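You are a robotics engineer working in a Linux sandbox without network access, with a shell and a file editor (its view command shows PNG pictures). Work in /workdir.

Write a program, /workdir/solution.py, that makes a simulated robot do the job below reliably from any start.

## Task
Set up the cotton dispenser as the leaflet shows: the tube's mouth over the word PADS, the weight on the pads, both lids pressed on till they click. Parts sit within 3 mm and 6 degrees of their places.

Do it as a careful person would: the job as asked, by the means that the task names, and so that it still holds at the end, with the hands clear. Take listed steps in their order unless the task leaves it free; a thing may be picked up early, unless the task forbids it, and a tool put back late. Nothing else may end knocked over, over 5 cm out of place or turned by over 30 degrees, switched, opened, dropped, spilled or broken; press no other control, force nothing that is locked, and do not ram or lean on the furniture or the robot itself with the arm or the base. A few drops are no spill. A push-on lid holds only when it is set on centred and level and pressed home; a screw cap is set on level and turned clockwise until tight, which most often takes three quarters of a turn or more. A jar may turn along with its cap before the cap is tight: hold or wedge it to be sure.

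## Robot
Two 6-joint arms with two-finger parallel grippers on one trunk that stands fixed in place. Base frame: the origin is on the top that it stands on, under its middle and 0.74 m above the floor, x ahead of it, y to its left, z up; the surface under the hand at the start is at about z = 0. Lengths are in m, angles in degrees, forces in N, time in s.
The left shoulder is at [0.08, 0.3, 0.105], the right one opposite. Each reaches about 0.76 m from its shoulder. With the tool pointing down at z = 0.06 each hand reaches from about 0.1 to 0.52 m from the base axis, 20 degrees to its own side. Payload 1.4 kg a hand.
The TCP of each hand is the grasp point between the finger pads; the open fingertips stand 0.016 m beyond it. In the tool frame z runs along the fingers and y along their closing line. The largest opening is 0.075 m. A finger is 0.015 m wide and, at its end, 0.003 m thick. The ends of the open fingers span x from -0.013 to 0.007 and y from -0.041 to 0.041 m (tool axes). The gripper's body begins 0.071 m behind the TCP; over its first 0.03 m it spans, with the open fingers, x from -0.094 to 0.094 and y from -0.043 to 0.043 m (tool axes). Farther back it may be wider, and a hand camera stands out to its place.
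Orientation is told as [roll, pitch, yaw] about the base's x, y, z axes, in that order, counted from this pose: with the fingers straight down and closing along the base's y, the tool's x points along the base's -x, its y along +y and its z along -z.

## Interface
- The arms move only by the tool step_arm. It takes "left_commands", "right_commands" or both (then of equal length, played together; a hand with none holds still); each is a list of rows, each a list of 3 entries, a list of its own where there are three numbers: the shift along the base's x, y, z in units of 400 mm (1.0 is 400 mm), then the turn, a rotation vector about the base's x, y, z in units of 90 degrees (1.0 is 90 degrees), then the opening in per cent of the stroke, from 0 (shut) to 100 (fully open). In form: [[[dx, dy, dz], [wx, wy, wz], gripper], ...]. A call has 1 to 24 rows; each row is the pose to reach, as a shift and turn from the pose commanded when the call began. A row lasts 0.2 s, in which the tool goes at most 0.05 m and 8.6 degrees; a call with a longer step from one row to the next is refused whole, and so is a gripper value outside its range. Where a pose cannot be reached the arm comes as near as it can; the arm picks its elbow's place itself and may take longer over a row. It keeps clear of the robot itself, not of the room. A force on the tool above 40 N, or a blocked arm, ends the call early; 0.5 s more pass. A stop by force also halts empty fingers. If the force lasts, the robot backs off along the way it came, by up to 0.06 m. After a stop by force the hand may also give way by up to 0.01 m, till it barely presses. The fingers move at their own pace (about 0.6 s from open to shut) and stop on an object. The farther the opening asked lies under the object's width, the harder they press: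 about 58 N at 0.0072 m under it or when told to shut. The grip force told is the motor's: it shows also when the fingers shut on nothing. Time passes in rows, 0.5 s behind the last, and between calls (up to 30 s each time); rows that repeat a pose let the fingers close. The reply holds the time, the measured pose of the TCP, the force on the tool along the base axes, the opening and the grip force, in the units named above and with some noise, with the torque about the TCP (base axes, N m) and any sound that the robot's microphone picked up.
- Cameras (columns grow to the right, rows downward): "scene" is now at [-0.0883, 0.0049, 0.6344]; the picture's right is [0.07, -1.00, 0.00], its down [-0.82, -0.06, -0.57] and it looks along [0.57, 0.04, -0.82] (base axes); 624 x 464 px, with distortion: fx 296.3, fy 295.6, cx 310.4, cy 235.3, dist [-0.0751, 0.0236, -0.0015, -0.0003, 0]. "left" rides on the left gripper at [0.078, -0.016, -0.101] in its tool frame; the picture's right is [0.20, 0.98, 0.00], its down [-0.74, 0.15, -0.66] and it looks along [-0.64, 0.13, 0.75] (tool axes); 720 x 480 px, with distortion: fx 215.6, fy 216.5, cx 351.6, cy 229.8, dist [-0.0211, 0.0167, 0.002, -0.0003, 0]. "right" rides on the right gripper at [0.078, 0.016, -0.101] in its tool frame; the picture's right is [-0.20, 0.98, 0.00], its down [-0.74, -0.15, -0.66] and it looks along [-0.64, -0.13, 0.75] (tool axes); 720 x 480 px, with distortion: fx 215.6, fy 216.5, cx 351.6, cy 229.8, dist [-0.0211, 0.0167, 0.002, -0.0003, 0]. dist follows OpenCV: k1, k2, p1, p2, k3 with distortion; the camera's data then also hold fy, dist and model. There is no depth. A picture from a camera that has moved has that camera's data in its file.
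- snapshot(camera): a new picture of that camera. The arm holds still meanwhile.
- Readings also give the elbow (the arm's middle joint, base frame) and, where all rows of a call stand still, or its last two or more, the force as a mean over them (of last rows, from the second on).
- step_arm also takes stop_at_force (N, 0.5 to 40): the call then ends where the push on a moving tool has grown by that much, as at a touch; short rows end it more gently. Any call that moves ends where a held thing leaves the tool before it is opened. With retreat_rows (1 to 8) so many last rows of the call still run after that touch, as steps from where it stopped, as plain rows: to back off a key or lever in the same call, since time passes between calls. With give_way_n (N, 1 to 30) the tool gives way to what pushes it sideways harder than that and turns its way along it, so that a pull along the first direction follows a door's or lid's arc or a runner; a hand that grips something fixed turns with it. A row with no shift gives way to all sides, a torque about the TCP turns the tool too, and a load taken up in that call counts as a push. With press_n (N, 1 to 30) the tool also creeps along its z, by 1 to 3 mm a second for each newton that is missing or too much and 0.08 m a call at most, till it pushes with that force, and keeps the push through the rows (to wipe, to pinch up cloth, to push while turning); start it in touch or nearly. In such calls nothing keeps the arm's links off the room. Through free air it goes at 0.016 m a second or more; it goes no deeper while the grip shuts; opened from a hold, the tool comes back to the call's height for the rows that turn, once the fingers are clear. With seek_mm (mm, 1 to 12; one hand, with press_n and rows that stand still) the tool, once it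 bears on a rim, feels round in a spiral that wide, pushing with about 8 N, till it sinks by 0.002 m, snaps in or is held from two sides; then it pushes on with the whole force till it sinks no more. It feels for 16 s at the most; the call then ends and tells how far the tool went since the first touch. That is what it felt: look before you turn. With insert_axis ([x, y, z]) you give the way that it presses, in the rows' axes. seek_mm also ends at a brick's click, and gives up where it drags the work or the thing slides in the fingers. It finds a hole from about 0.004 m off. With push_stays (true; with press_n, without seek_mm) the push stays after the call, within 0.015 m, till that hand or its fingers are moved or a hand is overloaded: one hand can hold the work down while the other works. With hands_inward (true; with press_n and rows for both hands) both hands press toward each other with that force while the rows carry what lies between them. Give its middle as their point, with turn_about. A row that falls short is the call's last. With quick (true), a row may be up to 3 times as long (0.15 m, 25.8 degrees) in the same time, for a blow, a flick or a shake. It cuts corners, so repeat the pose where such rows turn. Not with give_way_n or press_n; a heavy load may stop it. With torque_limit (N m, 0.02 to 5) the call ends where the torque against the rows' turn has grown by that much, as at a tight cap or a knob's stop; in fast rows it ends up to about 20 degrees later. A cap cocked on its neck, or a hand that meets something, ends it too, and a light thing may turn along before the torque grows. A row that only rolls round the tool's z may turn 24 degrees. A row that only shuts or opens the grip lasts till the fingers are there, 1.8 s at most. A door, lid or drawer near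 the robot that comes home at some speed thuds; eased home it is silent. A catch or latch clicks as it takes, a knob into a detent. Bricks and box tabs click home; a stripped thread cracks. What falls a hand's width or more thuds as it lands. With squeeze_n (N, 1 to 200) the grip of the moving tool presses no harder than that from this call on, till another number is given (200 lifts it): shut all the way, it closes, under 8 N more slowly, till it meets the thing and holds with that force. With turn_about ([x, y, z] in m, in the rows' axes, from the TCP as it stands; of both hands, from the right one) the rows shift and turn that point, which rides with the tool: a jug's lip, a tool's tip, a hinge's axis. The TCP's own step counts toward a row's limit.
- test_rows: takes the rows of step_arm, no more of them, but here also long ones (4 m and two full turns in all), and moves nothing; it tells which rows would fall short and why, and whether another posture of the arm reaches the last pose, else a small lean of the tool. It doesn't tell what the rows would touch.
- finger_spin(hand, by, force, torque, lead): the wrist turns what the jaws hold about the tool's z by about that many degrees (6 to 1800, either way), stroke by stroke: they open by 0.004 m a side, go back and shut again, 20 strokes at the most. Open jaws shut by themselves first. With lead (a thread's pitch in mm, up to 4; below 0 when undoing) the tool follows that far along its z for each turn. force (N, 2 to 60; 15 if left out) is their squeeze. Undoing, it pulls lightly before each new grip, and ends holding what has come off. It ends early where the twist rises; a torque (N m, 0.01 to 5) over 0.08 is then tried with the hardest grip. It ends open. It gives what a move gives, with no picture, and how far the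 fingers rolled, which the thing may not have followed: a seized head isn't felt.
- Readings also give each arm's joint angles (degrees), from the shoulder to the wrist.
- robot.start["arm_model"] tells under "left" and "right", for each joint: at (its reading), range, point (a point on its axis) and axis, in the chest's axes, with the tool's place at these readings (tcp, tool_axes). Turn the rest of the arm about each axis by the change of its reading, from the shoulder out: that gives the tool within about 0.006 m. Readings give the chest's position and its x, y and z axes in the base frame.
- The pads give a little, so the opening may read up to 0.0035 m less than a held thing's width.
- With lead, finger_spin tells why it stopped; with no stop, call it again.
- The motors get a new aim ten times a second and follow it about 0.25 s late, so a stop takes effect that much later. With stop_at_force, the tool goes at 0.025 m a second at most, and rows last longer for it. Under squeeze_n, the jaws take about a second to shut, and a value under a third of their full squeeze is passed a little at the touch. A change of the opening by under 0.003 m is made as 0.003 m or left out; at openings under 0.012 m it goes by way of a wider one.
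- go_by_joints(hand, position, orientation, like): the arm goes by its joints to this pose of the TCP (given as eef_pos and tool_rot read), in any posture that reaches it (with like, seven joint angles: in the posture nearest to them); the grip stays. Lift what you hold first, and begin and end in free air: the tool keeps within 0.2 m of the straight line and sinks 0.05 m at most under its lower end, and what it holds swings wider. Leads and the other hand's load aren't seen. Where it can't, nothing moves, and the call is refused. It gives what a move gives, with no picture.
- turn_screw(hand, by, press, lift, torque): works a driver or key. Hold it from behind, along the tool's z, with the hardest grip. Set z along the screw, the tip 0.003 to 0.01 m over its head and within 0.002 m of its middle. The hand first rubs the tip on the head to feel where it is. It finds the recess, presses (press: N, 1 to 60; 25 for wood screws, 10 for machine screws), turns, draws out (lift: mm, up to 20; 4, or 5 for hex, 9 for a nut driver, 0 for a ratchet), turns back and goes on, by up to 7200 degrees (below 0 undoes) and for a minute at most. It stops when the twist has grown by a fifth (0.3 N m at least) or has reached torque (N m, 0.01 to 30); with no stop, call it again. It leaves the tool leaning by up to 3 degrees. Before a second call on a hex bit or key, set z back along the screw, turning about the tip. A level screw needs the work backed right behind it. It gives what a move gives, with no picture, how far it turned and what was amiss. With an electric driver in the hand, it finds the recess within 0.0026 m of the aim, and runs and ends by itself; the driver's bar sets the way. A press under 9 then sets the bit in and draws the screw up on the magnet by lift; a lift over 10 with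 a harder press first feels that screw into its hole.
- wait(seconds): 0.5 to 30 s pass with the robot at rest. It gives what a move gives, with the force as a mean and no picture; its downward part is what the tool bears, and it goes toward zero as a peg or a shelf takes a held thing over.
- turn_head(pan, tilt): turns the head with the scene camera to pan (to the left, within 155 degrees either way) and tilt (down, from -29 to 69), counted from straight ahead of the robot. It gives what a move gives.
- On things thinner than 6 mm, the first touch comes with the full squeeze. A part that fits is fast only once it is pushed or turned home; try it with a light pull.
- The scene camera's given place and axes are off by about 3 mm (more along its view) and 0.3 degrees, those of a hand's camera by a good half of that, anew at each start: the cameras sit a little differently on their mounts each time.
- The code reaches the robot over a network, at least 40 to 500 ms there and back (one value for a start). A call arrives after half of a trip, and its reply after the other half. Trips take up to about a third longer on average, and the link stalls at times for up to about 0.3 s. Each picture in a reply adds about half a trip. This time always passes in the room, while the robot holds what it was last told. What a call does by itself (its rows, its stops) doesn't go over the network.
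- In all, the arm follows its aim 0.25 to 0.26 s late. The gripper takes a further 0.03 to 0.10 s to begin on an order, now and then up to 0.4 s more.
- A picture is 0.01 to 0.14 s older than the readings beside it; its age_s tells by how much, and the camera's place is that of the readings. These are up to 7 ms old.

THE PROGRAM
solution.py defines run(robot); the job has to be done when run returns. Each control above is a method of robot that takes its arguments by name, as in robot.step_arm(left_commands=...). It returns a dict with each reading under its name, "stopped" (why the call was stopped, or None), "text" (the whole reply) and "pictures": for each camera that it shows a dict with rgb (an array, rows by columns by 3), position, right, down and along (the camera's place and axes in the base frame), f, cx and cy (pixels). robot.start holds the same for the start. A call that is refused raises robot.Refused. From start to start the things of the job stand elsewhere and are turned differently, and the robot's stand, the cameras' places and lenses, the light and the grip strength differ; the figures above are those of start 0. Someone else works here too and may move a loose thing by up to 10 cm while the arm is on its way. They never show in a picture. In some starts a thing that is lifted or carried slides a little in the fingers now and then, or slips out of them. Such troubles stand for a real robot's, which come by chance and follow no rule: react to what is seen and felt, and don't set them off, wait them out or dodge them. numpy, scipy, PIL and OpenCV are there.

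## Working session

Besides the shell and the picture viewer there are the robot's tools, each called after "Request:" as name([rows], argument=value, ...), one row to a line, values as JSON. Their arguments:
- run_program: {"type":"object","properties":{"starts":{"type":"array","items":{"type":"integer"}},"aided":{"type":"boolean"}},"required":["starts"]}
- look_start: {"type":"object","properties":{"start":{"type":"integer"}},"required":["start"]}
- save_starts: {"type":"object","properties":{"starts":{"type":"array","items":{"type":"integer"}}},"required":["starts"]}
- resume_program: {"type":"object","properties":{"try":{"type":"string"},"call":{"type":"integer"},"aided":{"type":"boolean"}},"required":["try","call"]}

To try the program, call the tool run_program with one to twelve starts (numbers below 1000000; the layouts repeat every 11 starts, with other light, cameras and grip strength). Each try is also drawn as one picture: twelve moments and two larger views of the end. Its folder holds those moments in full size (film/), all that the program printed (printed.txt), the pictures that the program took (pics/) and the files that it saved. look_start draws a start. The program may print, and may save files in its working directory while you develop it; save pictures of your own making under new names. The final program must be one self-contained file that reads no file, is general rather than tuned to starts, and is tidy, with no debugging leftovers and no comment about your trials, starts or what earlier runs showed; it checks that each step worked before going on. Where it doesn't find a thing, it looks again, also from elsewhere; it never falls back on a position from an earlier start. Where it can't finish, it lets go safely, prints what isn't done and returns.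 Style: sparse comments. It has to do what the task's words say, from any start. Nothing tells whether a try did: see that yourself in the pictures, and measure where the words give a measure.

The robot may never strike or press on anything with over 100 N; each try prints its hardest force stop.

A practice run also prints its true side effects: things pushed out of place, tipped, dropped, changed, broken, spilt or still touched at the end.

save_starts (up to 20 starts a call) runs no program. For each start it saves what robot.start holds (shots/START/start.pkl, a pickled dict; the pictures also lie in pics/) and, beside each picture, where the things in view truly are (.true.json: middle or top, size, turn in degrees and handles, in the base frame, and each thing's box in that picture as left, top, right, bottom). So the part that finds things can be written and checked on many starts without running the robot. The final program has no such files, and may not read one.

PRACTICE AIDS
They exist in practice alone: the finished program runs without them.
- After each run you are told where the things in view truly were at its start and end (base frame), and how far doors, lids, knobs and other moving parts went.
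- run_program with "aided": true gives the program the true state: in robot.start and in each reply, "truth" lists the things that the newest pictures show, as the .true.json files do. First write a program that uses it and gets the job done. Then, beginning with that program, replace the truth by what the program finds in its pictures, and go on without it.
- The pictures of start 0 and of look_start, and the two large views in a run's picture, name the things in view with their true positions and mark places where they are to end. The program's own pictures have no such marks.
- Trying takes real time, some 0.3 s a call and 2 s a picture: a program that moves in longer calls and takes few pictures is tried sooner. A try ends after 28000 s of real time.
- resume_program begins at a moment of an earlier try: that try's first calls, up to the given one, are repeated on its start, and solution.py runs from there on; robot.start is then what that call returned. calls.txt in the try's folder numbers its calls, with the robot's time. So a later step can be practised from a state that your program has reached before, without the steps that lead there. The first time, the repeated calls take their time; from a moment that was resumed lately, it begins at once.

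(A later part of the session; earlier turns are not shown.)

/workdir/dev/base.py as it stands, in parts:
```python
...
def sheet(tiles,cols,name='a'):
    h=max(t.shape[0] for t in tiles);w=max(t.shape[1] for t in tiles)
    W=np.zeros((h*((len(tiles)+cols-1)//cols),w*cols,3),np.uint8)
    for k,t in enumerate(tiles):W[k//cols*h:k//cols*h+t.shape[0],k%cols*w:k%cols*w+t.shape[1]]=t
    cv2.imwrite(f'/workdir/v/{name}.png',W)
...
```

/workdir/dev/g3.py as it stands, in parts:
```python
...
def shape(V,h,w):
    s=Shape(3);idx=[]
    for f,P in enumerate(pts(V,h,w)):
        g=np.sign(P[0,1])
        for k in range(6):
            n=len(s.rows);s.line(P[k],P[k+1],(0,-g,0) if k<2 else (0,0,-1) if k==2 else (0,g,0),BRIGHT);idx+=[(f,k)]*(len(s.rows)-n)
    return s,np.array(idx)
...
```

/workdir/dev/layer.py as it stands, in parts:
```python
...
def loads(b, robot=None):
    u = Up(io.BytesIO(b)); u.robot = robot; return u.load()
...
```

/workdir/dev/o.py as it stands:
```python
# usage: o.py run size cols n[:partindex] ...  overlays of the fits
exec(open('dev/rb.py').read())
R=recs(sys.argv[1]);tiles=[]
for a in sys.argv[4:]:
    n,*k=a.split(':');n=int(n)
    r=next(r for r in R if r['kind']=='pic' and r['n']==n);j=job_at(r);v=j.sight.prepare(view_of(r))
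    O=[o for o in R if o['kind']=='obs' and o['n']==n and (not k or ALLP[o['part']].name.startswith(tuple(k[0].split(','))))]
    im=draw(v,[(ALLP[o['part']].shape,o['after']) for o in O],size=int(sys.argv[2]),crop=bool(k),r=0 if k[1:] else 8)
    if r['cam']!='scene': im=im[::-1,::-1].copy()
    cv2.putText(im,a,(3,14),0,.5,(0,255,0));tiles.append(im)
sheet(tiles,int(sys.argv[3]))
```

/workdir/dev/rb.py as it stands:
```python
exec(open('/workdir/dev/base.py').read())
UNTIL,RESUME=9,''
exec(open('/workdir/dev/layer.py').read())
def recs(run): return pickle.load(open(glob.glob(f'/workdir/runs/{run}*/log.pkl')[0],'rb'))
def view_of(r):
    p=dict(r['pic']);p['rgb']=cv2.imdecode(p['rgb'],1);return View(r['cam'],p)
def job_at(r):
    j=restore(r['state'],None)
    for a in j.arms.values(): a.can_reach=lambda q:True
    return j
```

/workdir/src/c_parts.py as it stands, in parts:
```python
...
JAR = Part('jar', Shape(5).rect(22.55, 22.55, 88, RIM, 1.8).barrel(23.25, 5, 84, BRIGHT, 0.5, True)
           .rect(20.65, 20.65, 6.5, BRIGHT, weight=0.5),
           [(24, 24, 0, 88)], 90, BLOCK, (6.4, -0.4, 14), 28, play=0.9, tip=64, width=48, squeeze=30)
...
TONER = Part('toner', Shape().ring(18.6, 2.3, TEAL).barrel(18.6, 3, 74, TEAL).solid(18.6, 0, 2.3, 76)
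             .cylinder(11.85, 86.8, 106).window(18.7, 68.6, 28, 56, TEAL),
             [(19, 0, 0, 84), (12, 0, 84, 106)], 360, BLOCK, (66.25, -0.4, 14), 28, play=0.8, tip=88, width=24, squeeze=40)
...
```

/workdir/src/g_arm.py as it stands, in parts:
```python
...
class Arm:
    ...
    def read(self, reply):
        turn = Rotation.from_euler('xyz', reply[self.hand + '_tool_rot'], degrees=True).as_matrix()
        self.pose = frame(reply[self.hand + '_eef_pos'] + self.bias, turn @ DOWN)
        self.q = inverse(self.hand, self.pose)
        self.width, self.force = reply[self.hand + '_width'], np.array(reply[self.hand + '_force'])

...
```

```bash
cd /workdir && awk '/== step toner/{f=1} f' runs/016_start3/out.txt | grep -v "stroke\|obs [a-z]* block\|obs scene [^t]" | sed 's/  */ /g' | cut -c1-170 | head -120
```

```text
[285 524] == step toner real 682s
[286 524] obs scene toner True q0.55 s0 n109 q0.55 s0 n109 d [ 0.1 -0. -0.1 0. -0. 0.6] err [-0.4 3.8 -0.1] -4.4
[286 524] == pick toner real 683s
[287 526] grip (0.048,) width 47.5 0.0
[289 530] follow left to [ -0. -40. 14. -59. 1. -0.] miss [-0.3 0.03 -0.54 0.5 0.51 -0.22] mm [-1.3 0.2 1.9] F [1. 0.2 0. ]
[291 535] follow right to [ 9. 23. -18. -27. 24. 53.] miss [ 0.07 -0.08 0.1 -0.22 0.17 -0.32] mm [-0. 1.2 0.4] F [-1.9 -0.2 -1.6]
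[292 535] obs right toner True q0.63 s3 n106 q0.63 s1 n105 d [-1.7 -1.3 -0.8 0.1 0.1 6.1] err [-1.3 3.7 -0.1] 1.9
[293 538] follow right to [ 8. 25. -11. -32. 27. 61.] miss [-0.21 0.28 0.12 0.03 0.33 -0.02] mm [-0.4 -0.7 -2.5] F [-2. 0.3 -2.7]
[294 538] obs right toner True q0.58 s3 n109 q0.58 s1 n109 d [-1.1 0.2 0.4 -0. -0. -0.3] err [-1.3 5.4 -0. ] 1.7
[294 538] trim [-0.3 0.68 -2.81 -0.02 -1. -0.13] -> [-0.3 0.68 -2.81 -0.02 -1. -0.13]
[295 541] bow 0.50 push 0 moved [-0.13 0.44 0.32 -0.31 0.15 -0.04] F [-0.8 0.1 -2.4]
[295 541] lower rest [ 0.42 -1.23 -1.59 0.17 1.08 -0. ]
[297 544] grip (0, 40) width 22.8 39.1
[298 546] follow right to [ 8. 26. -22. -21. 27. 61.] miss [ 0.02 0.12 -0.23 0.41 -0.1 -0.04] mm [-0.8 -0.2 -0.1] F [ 0.8 -0.3 -1.5]
[298 546] == insert toner real 703s
[301 553] follow right to [ 57. 45. -52. -26. 4. 8.] miss [-0.07 0.36 0.11 -0.98 -0.03 -0.03] mm [ 2.7 2.9 -2.3] F [2.5 4. 0. ]
[302 553] obs right toner True q0.68 s1 n90 q0.68 s1 n90 d [-0.1 -0.3 -0.1 -0. 0.3 -0.8] err [-2. 6.1 -0.6] 1.2
[303 556] follow right to [ 57. 43. -47. -29. 4. 8.] miss [-0.06 0.19 0.56 0.12 -0.06 -0.01] mm [-0.3 -1.9 -5.2] F [-0.6 1. -0.2]
[309 568] trim [ 1.08 3.32 -0.38 0.75 -0.48 0.22] -> [-0.22 0.06 -1.81 0.14 -0.52 0.36]
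[310 568] obs right toner True q0.35 s10 n89 q0.52 s12 n83 d [-0.9 -0.8 -8.5 0.2 0. -0.6] err [-3.5 5.4 7.6] 1.0
[311 570] follow right to [ 57. 46. -55. -24. 5. 9.] miss [-0.1 0.47 -1.26 0.83 0.03 -0.13] mm [ 0.6 -0.4 1.6] F [1.9 2.1 0.4]
[319 585] trim [-0.21 0.96 -7.2 0.62 -0.49 0.21] -> [ 0.39 1.25 -9.82 0.6 -0.74 0.02]
[320 585] obs right toner False q0.44 s0 n97 q0.47 s4 n97 d [0. 0. 0. 0. 0. 0.] err [-2.9 5.5 7.7] 0.9
[320 585] TROUBLE insert the toner does not show in the fingers
[320 585] TROUBLE step the toner does not show in the fingers
[320 585] == recover None real 749s
[321 588] follow right to [ 57. 46. -60. -21. 5. 9.] miss [ 0.03 -0.13 -0.15 0.06 -0.02 -0.04] mm [-0.3 0. 1.9] F [-1.7 -3.5 -2.8]
[321 588] == set_down toner real 752s
[323 594] follow right to [ 50. 21. -13. -41. -3. -5.] miss [-0.03 -0.26 0.03 0.33 0.49 0.78] mm [-1.5 -0.9 1.2] F [-1.2 -2.2 -1.8]
[324 594] obs right toner True q0.43 s0 n97 q0.66 s8 n100 d [ 0.4 0.1 -7. 0. -0.2 0. ] err [-2.8 6.2 0.6] 0.4
[325 596] follow right to [ 50. 22. -11. -43. -3. -6.] miss [-0.14 0.23 -0.7 0.58 0.16 0.07] mm [ 0.8 -0.1 1.5] F [0.7 2.1 0.6]
[326 598] bow 0.82 push 0 moved [-0.1 0.55 0.02 0.02 0.17 0.13] F [-0.4 0. -2. ]
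[327 600] bow 0.50 push 0 moved [ 0.1 0.02 0.02 -0.02 -0.15 -0.08] F [-1.6 -1.2 -2. ]
[327 600] lower rest [-0.12 -1.2 0.97 -0.53 0.51 0.12]
[328 601] grip (0.048,) width 48.2 0.1
[329 604] follow right to [ 50. 24. -23. -33. -3. -6.] miss [-0.04 -0.23 -0.52 -0.16 0.08 0.18] mm [1.4 1.3 5.1] F [-0.6 0.2 0.3]
[331 608] follow right to [ 0. -40. 15. -60. -0. 0.] miss [ 0.1 -0.06 -0.19 -0.15 -0.3 0.09] mm [-0.5 -0.5 2.3] F [ 2. -0.3 3.5]
[331 608] == step toner real 769s
[332 608] obs scene toner True q0.57 s0 n109 q0.56 s0 n109 d [-0.1 0.4 -0. -0. -0. -0.1] err [-2.2 5.4 -0. ] 0.5
[332 608] == pick toner real 771s
[333 610] grip (0.048,) width 47.9 0.0
[336 616] follow left to [-39. 28. -26. -11. -9. -35.] miss [-0.11 0.37 -0.39 0.33 -0.32 -0.23] mm [-0.7 -1.4 -0.7] F [ 0.2 -0.4 -0.6]
[337 616] obs left toner True q0.53 s3 n106 q0.53 s2 n106 d [-0.4 0.8 0.4 0.1 -0.3 -2.1] err [-2.7 5.5 0. ] -1.5
[338 620] follow left to [-39. 25. -15. -21. -9. -37.] miss [-0.13 -0.07 0.01 -0.38 -0.01 0.18] mm [ 0.5 -1.8 0.4] F [-0.5 -0.7 -1. ]
[339 620] obs left toner True q0.58 s0 n106 q0.58 s0 n106 d [ 0. -0.1 -0.2 0.1 -0. 0.3] err [-2.6 5.4 0. ] -1.2
[342 625] trim [-0.24 2.01 -6.66 -0.13 -0.4 0.24] -> [-0.77 0.25 -6.24 -0.92 -0.06 0.1 ]
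[343 627] bow 1.03 push 0 moved [ 0.05 1.07 -0.06 0.06 -0.08 -0.09] F [ 1. -0.4 -1. ]
[343 627] lower rest [ 1. -0.05 -0.71 0.96 0.19 -0.14]
[345 630] grip (0, 40) width 22.8 39.3
[346 633] !! step_arm stopped in row 8 (left hand): the held thing left the tool; the commanded pose is now the measured one ['stopped in row 8 (left hand): the held thin
[346 633] TROUBLE pick the left arm was stopped (stopped in row 8 (left hand): the held thing left the tool; the commanded pose is now the measured one)
[346 633] TROUBLE step the left arm was stopped (stopped in row 8 (left hand): the held thing left the tool; the commanded pose is now the measured one)
[346 633] == recover None real 793s
[347 636] follow left to [-39. 25. -34. -7. -8. -37.] miss [ 0.19 -0.08 0.06 -0.31 -0.15 -0.07] mm [1.4 0. 0.4] F [-0.2 0.4 -0.8]
[349 640] follow left to [ 0. -40. 15. -60. -0. -0.] miss [ 0.22 -0.1 0.24 0.27 -0.02 -0.04] mm [-0.5 1.1 -2.4] F [0.4 0.8 1.3]
[349 640] == step toner real 799s
[351 640] cands [(0.71, 357, 46), (0.65, 357, 46), (0.2, 561, -170), (0.19, 451, -174)]
[351 640] obs scene toner True q0.67 s0 n84 d [ 1.3 1.8 -0. -0. -0. 0. ] err [-2.8 6.2 -0. ] -157.0
[351 640] obs scene toner True q0.63 s0 n108 d [-0. 0. -0. -0. -0. -1.2] err [-2.9 6.2 -0. ] 51.8
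[351 640] search scene toner True 2.8s err [-2.9 6.2 -0. ] 51.8
[351 640] == pick toner real 805s
[352 645] grip (0.048,) width 47.9 0.0
[354 649] follow left to [-40. 26. -22. -16. 0. 1.] miss [-0.01 -0.31 0.8 -0.34 -0.2 0.09] mm [-1.6 0.4 -1.5] F [-0.7 0.2 -1. ]
[355 649] obs left toner False q0.42 s1 n104 q0.42 s0 n104 d [0. 0. 0. 0. 0. 0.] err [-2.9 6.2 -0. ] 51.8
[355 649] cands [(0.53, 357, 49), (0.5, 357, 49), (0.19, 388, 21), (0.18, 382, 33)]
[355 649] obs left toner True q0.48 s0 n85 d [ 1.5 -0.8 -0.3 -0. -0.1 0. ] err [-3.2 6.4 -0. ] 173.0
[355 649] obs left toner False q0.41 s0 n116 d [0. 0. 0. 0. 0. 0.] err [-3.2 6.4 -0. ] 11.0
[355 649] search left toner True 1.5s err [-3.2 6.4 -0. ] 11.0
[355 649] TROUBLE pick the toner is not where it was
[355 649] TROUBLE step the toner is not where it was
[355 649] == recover None real 812s
[356 654] follow left to [-40. 24. -33. -9. 0. 1.] miss [ 0.03 -0.16 -0.27 -0.01 -0.1 0.04] mm [ 0.3 -0.4 2.3] F [-0.4 0.2 -1. ]
[358 658] follow left to [ 0. -40. 15. -60. 1. -0.] miss [ 0.09 -0.07 -0.04 0.19 1.03 -0.42] mm [-0.7 3.7 -0.1] F [ 0.7 -0.5 1.3]
[358 658] == step toner real 817s
[359 658] obs scene toner True q0.57 s0 n105 q0.57 s0 n105 d [ 0.3 -0.2 -0. -0. -0. -0. ] err [-2.9 6.2 -0. ] 11.0
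[359 658] == pick toner real 818s
[359 658] grip (0.048,) width 47.9 0.0
[362 666] follow left to [-39. 27. -24. -13. -8. -32.] miss [-0.02 0.07 0.48 -0.34 -0.04 -0.31] mm [-0. -0. -2.5] F [-1.7 1.3 -1.5]
[363 666] obs left toner True q0.50 s2 n108 q0.50 s2 n108 d [ -0.1 -0.1 0.2 0. -0.2 -13. ] err [-3.1 6.2 -0. ] -2.0
[364 669] follow left to [-40. 26. -15. -20. -10. -45.] miss [-0.12 0.03 0.37 -0.56 0.07 -0.16] mm [ 0.4 -1. -1.8] F [-1.3 0.5 -0.9]
[365 669] obs left toner True q0.60 s1 n105 q0.60 s0 n105 d [-0.1 -0. -0.3 0. -0. 0.6] err [-3.1 6. -0. ] -1.4
[365 669] trim [-0.22 1. -4.53 -0.2 -0.22 0.9 ] -> [-0.22 1. -4.53 -0.2 -0.22 0.9 ]
[366 671] bow 0.78 push 0 moved [-0.05 0.63 -0.45 0.38 0.07 -0.03] F [-1.2 0.3 -0.8]
[367 673] bow 0.70 push 0 moved [-0.11 0.54 0.06 -0.05 0.01 0.02] F [-0.7 -1. -1. ]
[367 673] lower rest [-0.15 -1.74 -1.59 0.53 0.51 -1.04]
[369 676] grip (0, 40) width 22.8 38.1
[370 678] !! step_arm stopped in row 7 (left hand): the held thing left the tool; the commanded pose is now the measured one ['stopped in row 7 (left hand): the held thin
[370 678] TROUBLE pick the left arm was stopped (stopped in row 7 (left hand): the held thing left the tool; the commanded pose is now the measured one)
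[370 678] TROUBLE step the left arm was stopped (stopped in row 7 (left hand): the held thing left the tool; the commanded pose is now the measured one)
[370 678] == recover None real 832s
[371 681] follow left to [-40. 23. -30. -9. -10. -45.] miss [ 0.14 -0.06 -0.38 0.39 -0.19 -0.01] mm [-0.3 0.8 1.9] F [ 3.8 -2.4 2.4]
[373 686] follow left to [ 0. -40. 15. -60. -0. -0.] miss [ 0.32 -0.11 -0.07 0.28 -0.12 -0.04] mm [-1. 1.3 -0.1] F [-0.1 2.5 -1. ]
[373 686] == step toner real 836s
[375 686] cands [(0.71, 357, 46), (0.65, 357, 46), (0.39, 390, 51), (0.35, 386, 51)]
[375 686] obs scene toner True q0.65 s0 n84 d [ 0.6 2.5 -0.1 -0. -0. 0. ] err [-2.4 5.9 -0. ] -156.0
[375 686] obs scene toner True q0.59 s0 n108 d [-0. 0.1 -0.1 -0. -0. -0.3] err [-2.5 6. -0. ] 53.7
[375 686] search scene toner True 2.9s err [-2.5 6. -0. ] 53.7
[375 686] == pick toner real 841s
[376 691] grip (0.048,) width 48.5 0.0
[378 695] follow left to [-40. 26. -23. -15. 1. 2.] miss [-0.03 0.22 -0.21 0.18 -0.24 -0. ] mm [-0.5 -0.8 -0.5] F [ 0.5 0.4 -1.9]
[379 695] obs left toner True q0.46 s1 n104 q0.46 s1 n104 d [-0.5 0.1 -0.4 -0. -0.1 -0.1] err [-3. 6. -0.1] 53.7
[379 695] obs left toner True q0.45 s0 n116 d [-0. -0. -0.1 -0. -0. 0.3] err [-3.1 6. -0.1] -24.0
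[379 695] TROUBLE pick the toner faces another way
[379 695] TROUBLE step the toner faces another way
[379 695] == recover None real 847s
[380 699] follow left to [-40. 25. -33. -8. 1. 2.] miss [ 0.07 0.24 -0.16 0.26 -0.07 0.04] mm [-0.1 0.4 -0.9] F [ 0.9 -1. 1. ]
[382 703] follow left to [ 0. -40. 15. -60. -0. -0.] miss [ 0.39 -0.24 0.17 0.06 -0.48 -0.26] mm [-1. 0.7 -0.5] F [-0.8 1.4 -0.4]
[382 703] == step toner real 851s
[383 703] obs scene toner True q0.58 s2 n106 q0.57 s4 n107 d [ 0.2 -0.1 -0. -0. -0. 4. ] err [-3. 5.9 -0.1] -20.0
[383 703] == pick toner real 852s
[383 703] grip (0.048,) width 48.2 0.1
[385 708] follow right to [ 52. 24. -18. -35. -12. -21.] miss [-0.36 0.42 -0.34 -0.02 0.41 0.34] mm [ 2.4 -0. -1.3] F [0.2 0.4 0.5]
[386 708] obs right toner True q0.66 s1 n107 q0.66 s1 n107 d [ 0.1 -0.1 0.2 -0.2 -0. -0.2] err [-3. 5.8 -0.1] -20.2
[386 708] obs right toner True q0.68 s0 n111 d [ 0. -0. -0. -0.1 -0. 3.5] err [-3. 5.8 -0.2] 1.4
[386 708] TROUBLE pick the toner faces another way
[386 708] TROUBLE step the toner faces another way
[386 708] END real 856s
```

```bash
cd /workdir && python dev/o.py 016_start3 400 4 302:ton 310:ton 320:ton 324:ton 302:ton:x 310:ton:x 320:ton:x 324:ton:x 339:ton 355:ton:x 379:ton:x 375:ton:x
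```

```text
(no output)
```

View /workdir/v/a.png

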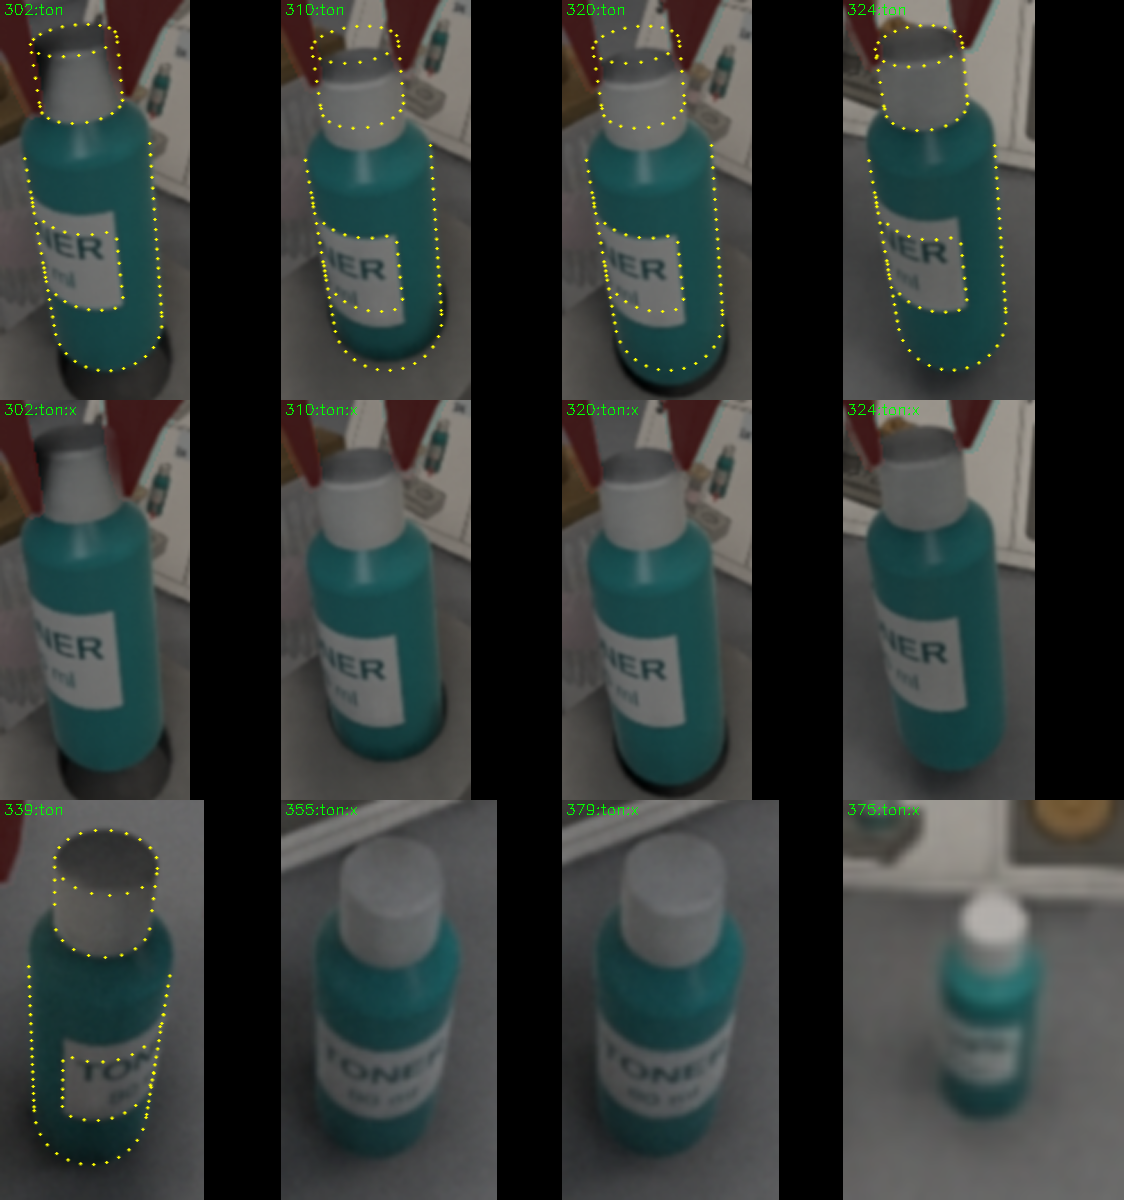

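```bash
cd /workdir && cat > dev/q1.py <<'E'
exec(open('dev/rb.py').read())
R=recs('016_start3')
for r in R:
    if r['kind']=='step_arm' and (295<r['n']<314 or 343<r['n']<348 or 367<r['n']<372):
        h='left' if 'left_commands' in r['kw'] else 'right';p=r['rep']
        print(r['n'],p['time_s'],len(r['kw'][h+'_commands']),r['kw'][h+'_commands'][-1][2],r['kw'].get('squeeze_n'),p[h+'_eef_pos'],p[h+'_width'],p[h+'_grip_force'],p[h+'_force'],p.get('heard'))
    if r['kind']=='pic' and r['n'] in (294,302,310,320,324,339,350,351,365,374,375):
        print('pic',r['n'],loads(r['truth'])[TONER])
E
python dev/q1.py; ls runs/016_start3; tail -5 runs/016_start3/printed.txt
```

```text
pic 294 {'name': 'toner bottle', 'centre': [0.483, -0.199, 0.053], 'size': [0.038, 0.038, 0.106], 'yaw': -84.0, 'tilt': 0, 'foot_top_z': [0.0, 0.106], 'n': 294}
296 542.6 2 0.0 40 [0.4867, -0.2013, 0.1077] 0.0228 39.1 [-1.8, -1.0, -0.1] None
297 543.6 2 0.0 40 [0.4867, -0.2013, 0.1077] 0.0228 39.1 [-0.3, 1.0, -0.3] None
298 546.3 10 0.0 None [0.4859, -0.2015, 0.1506] 0.0228 39.5 [0.8, -0.3, -1.5] None
300 551.9 24 0.0 None [0.3387, 0.1525, 0.1595] 0.0228 39.0 [-5.9, -10.1, -6.8] None
301 553.3 4 0.0 None [0.3437, 0.1566, 0.1563] 0.0228 38.8 [2.5, 4.0, 0.0] None
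pic 302 {'name': 'toner bottle', 'centre': [0.344, 0.152, 0.094], 'size': [0.038, 0.038, 0.106], 'yaw': -90.0, 'tilt': 0, 'foot_top_z': [0.041, 0.147], 'n': 302}
303 556.0 8 0.0 None [0.3421, 0.1531, 0.1443] 0.0228 39.0 [-0.6, 1.0, -0.2] None
304 557.8 6 0.0 None [0.3432, 0.1549, 0.1453] 0.0228 38.8 [0.6, 1.1, -0.2] None
305 559.7 6 0.0 None [0.3419, 0.1551, 0.1453] 0.0228 39.2 [-1.8, -0.5, -1.9] None
306 562.0 6 0.0 None [0.3436, 0.1551, 0.1456] 0.0221 30.8 [1.2, 3.4, 1.1] None
307 563.8 6 0.0 None [0.3437, 0.155, 0.1456] 0.0221 30.4 [1.1, 1.2, -1.2] None
308 565.7 6 0.0 None [0.3436, 0.1551, 0.1457] 0.0221 30.6 [-1.6, -0.9, -1.6] None
309 567.5 6 0.0 None [0.3434, 0.1551, 0.1458] 0.0221 30.6 [0.8, 1.4, -0.1] None
pic 310 {'name': 'toner bottle', 'centre': [0.344, 0.15, 0.067], 'size': [0.038, 0.038, 0.106], 'yaw': -90.0, 'tilt': 0, 'foot_top_z': [0.014, 0.12], 'n': 310}
311 570.1 8 0.0 None [0.3442, 0.1554, 0.1594] 0.0221 30.3 [1.9, 2.1, 0.4] None
312 572.0 6 0.0 None [0.3439, 0.1567, 0.1627] 0.0221 30.3 [-4.3, -7.1, -4.6] None
313 573.8 6 0.0 None [0.3436, 0.1563, 0.1627] 0.0221 30.7 [-5.1, -7.8, -5.8] None
pic 320 {'name': 'toner bottle', 'centre': [0.344, 0.15, 0.083], 'size': [0.038, 0.038, 0.106], 'yaw': -89.0, 'tilt': 0, 'foot_top_z': [0.03, 0.136], 'n': 320}
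pic 324 {'name': 'toner bottle', 'centre': [0.362, 0.042, 0.072], 'size': [0.038, 0.038, 0.106], 'yaw': -112.0, 'tilt': 0, 'foot_top_z': [0.019, 0.125], 'n': 324}
pic 339 {'name': 'toner bottle', 'centre': [0.362, 0.044, 0.053], 'size': [0.038, 0.038, 0.106], 'yaw': -113.0, 'tilt': 0, 'foot_top_z': [0.0, 0.106], 'n': 339}
344 629.1 2 0.0 40 [0.3659, 0.0534, 0.1037] 0.0228 39.0 [0.5, 1.3, -0.4] None
345 630.1 2 0.0 40 [0.366, 0.0534, 0.1038] 0.0228 39.3 [-0.6, 0.6, 0.8] None
346 632.9 10 0.0 None [0.3675, 0.0521, 0.1463] 0.0 24.4 [-0.8, 0.6, -0.5] None
347 635.5 10 0.0 None [0.3689, 0.0521, 0.1967] 0.0 25.4 [-0.2, 0.4, -0.8] None
pic 350 {'name': 'toner bottle', 'centre': [0.361, 0.042, 0.053], 'size': [0.038, 0.038, 0.106], 'yaw': -113.0, 'tilt': 0, 'foot_top_z': [0.0, 0.106], 'n': 350}
pic 351 {'name': 'toner bottle', 'centre': [0.361, 0.042, 0.053], 'size': [0.038, 0.038, 0.106], 'yaw': -113.0, 'tilt': 0, 'foot_top_z': [0.0, 0.106], 'n': 351}
pic 365 {'name': 'toner bottle', 'centre': [0.361, 0.042, 0.053], 'size': [0.038, 0.038, 0.106], 'yaw': -113.0, 'tilt': 0, 'foot_top_z': [0.0, 0.106], 'n': 365}
368 674.5 2 0.0 40 [0.3642, 0.0505, 0.1027] 0.0228 38.8 [-0.4, 0.4, 0.3] None
369 675.6 2 0.0 40 [0.3642, 0.0505, 0.1027] 0.0228 38.1 [-0.2, 0.5, 0.0] None
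370 678.2 10 0.0 None [0.3653, 0.05, 0.1452] 0.0 44.5 [-0.3, 0.2, -0.5] None
371 681.0 11 0.0 None [0.365, 0.0508, 0.1971] 0.0 44.7 [3.8, -2.4, 2.4] None
pic 374 {'name': 'toner bottle', 'centre': [0.36, 0.043, 0.053], 'size': [0.038, 0.038, 0.106], 'yaw': -114.0, 'tilt': 0, 'foot_top_z': [0.0, 0.106], 'n': 374}
pic 375 {'name': 'toner bottle', 'centre': [0.36, 0.043, 0.053], 'size': [0.038, 0.038, 0.106], 'yaw': -114.0, 'tilt': 0, 'foot_top_z': [0.0, 0.106], 'n': 375}
calls.txt
ck_106.pkl
ck_137.pkl
ck_174.pkl
ck_208.pkl
ck_241.pkl
ck_285.pkl
ck_320.pkl
ck_331.pkl
ck_346.pkl
ck_349.pkl
ck_355.pkl
ck_358.pkl
ck_370.pkl
ck_373.pkl
ck_379.pkl
ck_382.pkl
ck_42.pkl
ck_76.pkl
film
film.png
log.pkl
out.txt
pics
printed.txt
solution.py
Setback: the toner is not where it was.
Setback: the left arm was stopped (stopped in row 7 (left hand): the held thing left the tool; the commanded pose is now the measured one).
Setback: the toner faces another way.
Setback: the toner faces another way.
Not done: toner (the toner faces another way).
```

```bash
cd /workdir && cat > solution.py <<'E'
import numpy as np
def run(robot):
    def tr():
        r=robot.snapshot(camera='left');t=r['truth'];t=t['things'] if isinstance(t,dict) else t
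        t=[x for x in t if x['name']=='toner bottle'];return t and (t[0]['centre'],t[0]['tilt'])
    print(tr())
    for k in range(8):
        r=robot.step_arm(left_commands=[[[0,0,0.004/0.4*(i+1)],[0,0,0],0] for i in range(2)])
        print(r['time_s'],r['left_eef_pos'],r['left_width'],r['left_grip_force'],r['stopped'],tr())
E
grep -n "" runs/016_start3/calls.txt | sed -n '343,348p' | cut -c1-140
```

```text
343:343 627.3 s step_arm
344:344 629.1 s step_arm
345:345 630.1 s step_arm
346:346 632.9 s step_arm
347:347 635.5 s step_arm
348:348 635.7 s test_rows
```

Request:
resume_program(try="runs/016_start3", call=345, aided=true)

```text
start 3: the program ran to its end; ended at 640 s after 17 calls; force stops 0; side effects: none; picture: runs/017_start3/film.png
truly, at the start (base frame, m): dispenser block middle [0.342, 0.216, 0.014], turned -88.0 degrees; pad tube middle [0.39, 0.401, 0.059], turned -28.0 degrees; cotton pad stack middle [0.475, 0.393, 0.033], turned -104.0 degrees; steel weight middle [0.186, 0.322, 0.012], turned -54.0 degrees; square bud jar middle [0.358, -0.143, 0.044], turned -87.0 degrees; cotton bud sheaf middle [0.236, -0.147, 0.037], turned -112.0 degrees; toner bottle middle [0.483, -0.199, 0.053], turned -84.0 degrees; square bamboo lid middle [0.25, 0.011, 0.014], turned -84.0 degrees; wipe drawer middle [0.445, -0.272, 0.015], turned -89.0 degrees; wipe drawer middle [0.29, -0.27, 0.015], turned -92.0 degrees; wipe drawer middle [0.285, -0.36, 0.015], turned -88.0 degrees; green unit frame middle [0.388, -0.455, 0.059], turned -90.0 degrees; dispenser leaflet middle [0.548, 0.113, 0.133], turned -85.0 degrees; drawer unit leaflet middle [0.599, -0.545, 0.133], turned -90.0 degrees
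truly, at the end (base frame, m): dispenser block middle [0.342, 0.216, 0.014], turned -88.0 degrees; pad tube middle [0.34, 0.278, 0.073], turned -89.0 degrees; cotton pad stack middle [0.342, 0.277, 0.065], turned -179.0 degrees; steel weight middle [0.342, 0.278, 0.109], turned -105.0 degrees; square bud jar middle [0.342, 0.21, 0.058], turned -88.0 degrees; cotton bud sheaf middle [0.346, 0.207, 0.056], turned -119.0 degrees; toner bottle middle [0.363, 0.044, 0.053], turned -114.0 degrees; round bamboo lid middle [0.34, 0.278, 0.139], turned -159.0 degrees; square bamboo lid middle [0.342, 0.21, 0.109], turned 2.0 degrees; dispenser leaflet middle [0.548, 0.113, 0.133], turned -85.0 degrees; wipe drawer middle [0.29, -0.27, 0.015], turned -92.0 degrees; wipe drawer middle [0.445, -0.272, 0.015], turned -89.0 degrees; green unit frame middle [0.388, -0.455, 0.059], turned -90.0 degrees; wipe drawer middle [0.285, -0.36, 0.015], turned -88.0 degrees
([0.362, 0.044, 0.053], 1)
631.5 [0.366, 0.0533, 0.1088] 0.0228 39.0 None ([0.363, 0.044, 0.058], 1)
632.7 [0.3667, 0.0529, 0.1161] 0.0228 38.5 None ([0.363, 0.044, 0.066], 1)
634.0 [0.3665, 0.0525, 0.126] 0.0231 1.3 None ([0.364, 0.043, 0.073], 0)
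635.2 [0.3663, 0.053, 0.1261] 0.0 44.6 stopped in row 1 (left hand): the held thing left the tool; the commanded pose is now the measured one ([0.363, 0.044, 0.053], 0)
636.4 [0.3672, 0.0524, 0.1302] 0.0 44.5 None ([0.363, 0.044, 0.053], 0)
637.6 [0.3676, 0.0522, 0.1402] 0.0 44.7 None ([0.363, 0.044, 0.053], 0)
638.9 [0.3671, 0.0525, 0.1502] 0.0 44.6 None ([0.363, 0.044, 0.053], 0)
640.1 [0.3664, 0.0526, 0.161] 0.0 44.7 None ([0.363, 0.044, 0.053], 0)
```

```bash
cd /workdir && awk '/== insert square lid/{f=1} /== recover/{f=0} f' runs/016_start1/out.txt | grep -v "stroke\|obs [a-z]* block\|obs scene [^t]" | sed 's/  */ /g' | cut -c1-150 | head -48; echo; grep "jar" runs/016_start2/out.txt | sed 's/  */ /g' | cut -c1-130 | head -30
```

```text
[222 384] == insert square lid real 503s
[224 390] follow left to [-34. 2. 8. -39. 9. 20.] miss [-0.21 -0.04 -0.05 0.25 0.12 -0.85] mm [-1.1 0.3 0.2] F [ 1.8 0.2 -0.2]
[225 390] obs left jar True q0.50 s3 n48 d [-0. -0.4 -0. 0.2 -0.1 0.2] err [ 1.8 5.3 -0.1] -0.0
[225 390] obs left square lid True q0.43 s2 n89 q0.56 s3 n86 d [ 4.6 -1.2 -0.2 -1.2 -6.3 0.7] err [ 4.5 4.3 -0.8] 0.8
[226 392] follow left to [-32. 7. 4. -33. 7. 20.] miss [ 0.13 -0.45 0.43 -0.05 0.12 0.07] mm [-0.9 1.9 0.4] F [-1.9 0.6 -1. ]
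[229 398] trim [ 0.77 -1.5 -6.09 -0.67 -0.64 -0.19] -> [-0.24 0.16 -6.59 -0.14 -0.71 -0.05]
[230 398] obs left jar True q0.52 s1 n44 d [-0. -0.2 -0.1 0.1 -0.1 -0. ] err [ 1.7 5.2 -0.1] -0.0
[230 398] obs left square lid True q0.52 s0 n86 q0.52 s0 n86 d [ 0. -0. 0.2 -0.1 -0.3 0. ] err [ 4.7 3.7 -0.5] 1.1
[231 400] trim [-0.74 -0.44 -6.59 -0.03 -0.43 -0.14] -> [-0.46 -0.24 -6.73 -0.05 -0.52 0.11]
[232 400] obs left jar True q0.53 s1 n44 d [-0. -0.1 -0. 0.1 -0.1 0. ] err [ 1.7 5.2 -0. ] -0.0
[232 400] obs left square lid True q0.53 s0 n86 q0.55 s0 n86 d [ 0.1 -0.1 -0.1 -0. -0. -0. ] err [ 4.6 3.5 -0.5] 0.9
[232 400] trim [-0.74 -0.34 -6.49 0.02 -0.43 0.03] -> [-0.74 -0.34 -6.49 0.02 -0.43 0.03]
[233 402] bow 1.94 push 0 moved [-0. 1.52 0.07 -0.02 -0.02 -0.02] F [ 1.4 -2.4 0.1]
[233 402] lower rest [ 0.76 0.47 1.64 0.22 0.84 -0.03]
[234 404] bow 0.88 push 0 moved [ 0.09 0.15 -0.03 -0.03 -0.07 -0.07] F [-1.6 0.9 0. ]
[235 406] bow 1.01 push 0 moved [-0.07 0.04 -0.02 -0.02 -0.01 -0.02] F [-1.3 0.2 0.2]
[236 408] bow 1.24 push 0 moved [-0.03 0.02 0.02 -0.04 0.01 0.03] F [-0.2 1.3 0.6]
[236 408] lower rest [ 1.13 -0.01 3.64 0.24 0.93 -0.12]
[237 408] obs left jar True q0.56 s1 n41 d [ 0. -0. -0.2 -0. -0.1 -0. ] err [ 1.7 5.2 -0.1] -0.1
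[237 408] obs left square lid True q0.55 s0 n86 q0.56 s0 n86 d [ 0.1 -0.1 -0. -0.1 -0. -0. ] err [ 4.5 3.8 -0.5] 0.9
[238 410] follow left to [-32. 8. 0. -31. 6. 19.] miss [ 0.07 -0.18 0.09 -0.03 -0.04 -0.11] mm [-0.1 0.6 0.6] F [ 0.3 -0.4 0.4]
[239 410] obs left jar True q0.61 s0 n44 d [ 0. -0. 0. 0. -0. -0.] err [ 1.7 5.2 -0.1] 0.9
[239 410] obs left square lid True q0.51 s0 n86 q0.50 s0 n86 d [ 0. -0. 0. -0. -0.1 0. ] err [ 4.9 4.1 -0.6] 0.9
[240 412] follow left to [-33. 8. 3. -33. 6. 19.] miss [-0.03 0.33 -0.23 0.03 -0.07 -0.15] mm [ 0.6 -0.8 -0.8] F [ 1.8 -0.2 0.2]
[240 412] trim [-0.48 0.31 -4.7 -0.42 -0.87 0.11] -> [-0.48 0.31 -4.7 -0.42 -0.87 0.11]
[241 412] obs left jar True q0.53 s0 n43 d [ 0. -0. -0. -0. -0. -0.] err [ 1.7 5.2 -0.1] 0.9
[241 412] obs left square lid True q0.54 s0 n86 q0.56 s0 n86 d [ 0.1 -0. -0.1 0. 0.1 0. ] err [ 4.5 3.7 -0.6] 0.9
[241 412] trim [-0.55 0.35 -4.5 -0.42 -0.93 0.05] -> [-0.55 0.35 -4.5 -0.42 -0.93 0.05]
[242 415] bow 1.61 push 0 moved [ 0.06 1.31 -0.02 0.03 -0.14 -0.12] F [ 2. -2.4 1.4]
[242 415] lower rest [ 0.61 -0.23 1.16 0.66 1.48 -0.12]
[243 417] bow 0.80 push 0 moved [-0.04 0.05 0.03 -0.04 0.11 0.04] F [-0.7 0.3 0.5]
[244 419] bow 0.98 push 0 moved [ 0. 0.1 -0.11 0.11 -0.03 0.01] F [-0.8 -0.3 0.2]
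[245 420] bow 1.21 push 0 moved [ 0.09 0.05 -0.02 -0.05 -0.03 -0.08] F [-0.6 0.1 1.2]
[245 420] lower rest [ 1.18 0.05 3.47 0.77 1.56 -0.08]
[246 420] obs left jar True q0.56 s1 n41 d [ 0. 0. -0.1 -0. -0.1 -0. ] err [ 1.7 5.2 -0.1] 0.9
[246 420] obs left square lid True q0.54 s0 n86 q0.55 s0 n86 d [ 0. -0. 0. -0. -0.1 0. ] err [ 5.4 3.4 -0.7] 0.9
[247 423] follow left to [-32. 9. -1. -30. 6. 19.] miss [ 0.05 -0.22 0.1 0.17 -0.07 -0.12] mm [-1. 0.9 0.7] F [-0.7 -0.2 -1.7]
[248 423] obs left jar True q0.59 s0 n44 d [ 0. -0. 0. 0. -0. -0.] err [ 1.6 5.2 -0.1] 0.9
[248 423] obs left square lid True q0.55 s0 n86 q0.54 s0 n86 d [ 0. -0. -0. -0. -0. 0.] err [ 4.3 3.9 -0.7] 0.9
[249 425] follow left to [-32. 8. 3. -33. 6. 19.] miss [ 0.12 0.32 -0.33 0.15 -0.21 -0.05] mm [ 0.8 -0.3 -0.3] F [ 1.1 -1.5 0.7]
[249 425] trim [-0.55 0.21 -5.23 -0.4 -0.97 -0.02] -> [-0.55 0.21 -5.23 -0.4 -0.97 -0.02]
[250 425] obs left jar True q0.59 s0 n43 d [ 0. -0. -0. 0. -0. -0.] err [ 1.6 5.2 -0.1] 0.9
[250 425] obs left square lid True q0.52 s0 n86 q0.52 s0 n86 d [ 0. 0. 0. 0. -0. 0.] err [ 4.3 3.9 -0.9] 0.9
[250 425] trim [-0.48 0.17 -5.16 -0.41 -0.89 -0.07] -> [-0.48 0.17 -5.16 -0.41 -0.89 -0.07]
[251 428] bow 1.72 push 0 moved [ 0.05 1.44 -0.05 0.02 -0.1 -0.08] F [ 2.2 -1.6 0. ]
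[251 428] lower rest [ 0.77 -0.05 1.28 0.65 1.41 0.05]
[252 429] bow 0.82 push 0 moved [ 0.06 0.13 -0.05 0.01 -0.05 -0.04] F [-0.6 -0.3 0.5]
[253 431] bow 0.99 push 0 moved [-0.08 0.04 -0.05 0.05 0.12 0.08] F [-1.3 0.3 0.2]

[3 11] search scene jar False 2.4s 
[9 43] search scene jar False 1.8s 
[13 52] obs right jar None d [0. 0. 0. 0. 0. 0.] err [183.1 336.9 0. ] 44.5
[13 52] search right jar False 2.6s 
[18 66] search left jar False 3.8s 
[21 74] search left jar False 2.2s 
[24 80] search left jar False 3.2s 
[27 88] search left jar False 2.8s 
[32 101] obs right jar False q0.28 s1 n100 d [0. 0. 0. 0. 0. 0.] err [ 18.6 -214.4 0. ] -23.0
[32 101] search right jar False 2.9s 
[36 111] search scene jar False 2.3s 
[38 115] search scene jar False 2.3s 
[40 120] search scene jar False 2.0s 
[41 120] search scene jar False 1.9s 
[47 136] search scene jar False 1.9s 
[51 145] obs right jar None d [0. 0. 0. 0. 0. 0.] err [181.3 338.6 0. ] 44.5
[51 145] obs right jar None d [0. 0. 0. 0. 0. 0.] err [184.8 342.2 0. ] -34.3
[51 145] search right jar False 3.4s 
[56 159] search left jar False 4.5s 
[59 168] search left jar False 2.5s 
[62 174] search left jar False 4.0s 
[65 183] search left jar False 3.3s 
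[70 197] obs right jar True q0.56 s10 n100 d [ 4.6 0. -6. -0.1 -0.6 0.3] err [-6.3 -5.9 -0.1] -0.3
[70 197] search right jar True 3.4s err [-6.3 -5.9 -0.1] -0.3
[73 203] obs right jar True q0.62 s4 n100 q0.63 s1 n100 d [ 1.5 -1.8 -0.3 -0.2 0.2 0.1] err [-3. -7.4 -0.1] -0.4
[82 217] obs scene jar False q0.30 s2 n100 q0.31 s1 n100 d [0. 0. 0. 0. 0. 0.] err [-3.2 -6.4 -0.1] -0.2
[82 217] search scene jar False 0.4s err [-3.2 -6.4 -0.1] -0.2
[129 298] obs scene jar False q0.30 s2 n100 q0.31 s1 n100 d [0. 0. 0. 0. 0. 0.] err [-3.2 -6.2 -0.1] -0.1
[129 298] search scene jar False 0.4s err [-3.2 -6.2 -0.1] -0.1
[162 354] obs scene jar False q0.31 s2 n100 q0.32 s1 n100 d [0. 0. 0. 0. 0. 0.] err [-3.3 -6.4 -0.1] -0.2
```

```bash
cd /workdir && grep -B1 "search.* jar" runs/016_start2/out.txt | grep cands | cut -c1-120; python - <<'E'
import sys
sys.argv=['x']
exec(open('dev/rb.py').read())
R=recs('016_start2');T=[]
for r in R:
    if r['kind']=='pic' and r['n'] in (9,32,70,73):
        v=view_of(r);im=cv2.imdecode(r['pic']['rgb'],1);T.append(cv2.resize(im,(720,480)) if im.shape[1]!=720 else im)
        print(loads(r['truth'])[JAR])
sheet(T,2)
E
```

```text
[3 11]     cands [(0.21, 265, -301), (0.18, 255, 226), (0.17, 248, -299), (0.15, 443, -299)]
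[9 43]     cands [(0.18, 241, 219), (0.17, 248, -299), (0.16, 443, -299), (0.16, 220, 209)]
[18 66]     cands [(0.28, 453, 203), (0.2, 452, 197), (0.2, 444, -138), (0.18, 240, 154)]
[21 74]     cands [(0.11, 426, 97), (0.1, 409, 142), (0.09, 407, 138), (0.09, 414, 119)]
[24 80]     cands [(0.28, 334, -315), (0.22, 484, -362), (0.17, 358, -197), (0.17, 413, -400)]
[27 88]     cands [(0.24, 425, -316), (0.24, 425, -316), (0.22, 602, -99), (0.22, 602, -98)]
[36 111]     cands [(0.22, 322, -383), (0.22, 325, -383), (0.18, 459, -379), (0.14, 116, 242)]
[38 115]     cands [(0.2, 241, -303), (0.2, 241, -303), (0.2, 550, -304), (0.19, 546, -304)]
[40 120]     cands [(0.22, 323, -382), (0.21, 327, -378), (0.16, 253, -300), (0.16, 446, -301)]
[41 120]     cands [(0.2, 267, -300), (0.19, 450, -299), (0.19, 442, -299), (0.19, 228, 213)]
[47 136]     cands [(0.21, 263, -323), (0.18, 442, -299), (0.18, 239, -298), (0.18, 425, -299)]
[56 159]     cands [(0.19, 438, -136), (0.19, 453, 198), (0.19, 451, 198), (0.19, 444, -136)]
[59 168]     cands [(0.11, 423, 106), (0.11, 266, 393), (0.09, 416, 128), (0.09, 441, 80)]
[62 174]     cands [(0.26, 335, -314), (0.18, 373, -235), (0.16, 484, -360), (0.16, 419, -378)]
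[65 183]     cands [(0.24, 434, -314), (0.23, 426, -314), (0.2, 455, -76), (0.2, 604, -98)]
[82 217]     cands [(0.17, 442, -295), (0.16, 450, -299), (0.16, 426, -117), (0.15, 398, -113)]
[129 298]     cands [(0.17, 442, -299), (0.16, 402, -112), (0.16, 410, -116), (0.16, 446, -299)]
[162 354]     cands [(0.17, 442, -299), (0.17, 446, -299), (0.17, 536, -299), (0.16, 536, -299)]
[243 492]     cands [(0.18, 350, -184), (0.17, 442, -297), (0.16, 492, -297), (0.16, 374, -254)]
{'name': 'square bud jar', 'centre': [0.403, -0.173, 0.044], 'size': [0.048, 0.048, 0.088], 'yaw': -67.0, 'tilt': 0, 'foot_top_z': [0.0, 0.088], 'n': 9}
{'name': 'square bud jar', 'centre': [0.403, -0.173, 0.044], 'size': [0.048, 0.048, 0.088], 'yaw': -67.0, 'tilt': 0, 'foot_top_z': [0.0, 0.088], 'n': 32}
{'name': 'square bud jar', 'centre': [0.403, -0.173, 0.044], 'size': [0.048, 0.048, 0.088], 'yaw': -67.0, 'tilt': 0, 'foot_top_z': [0.0, 0.088], 'n': 70}
{'name': 'square bud jar', 'centre': [0.403, -0.173, 0.044], 'size': [0.048, 0.048, 0.088], 'yaw': -67.0, 'tilt': 0, 'foot_top_z': [0.0, 0.088], 'n': 73}
```

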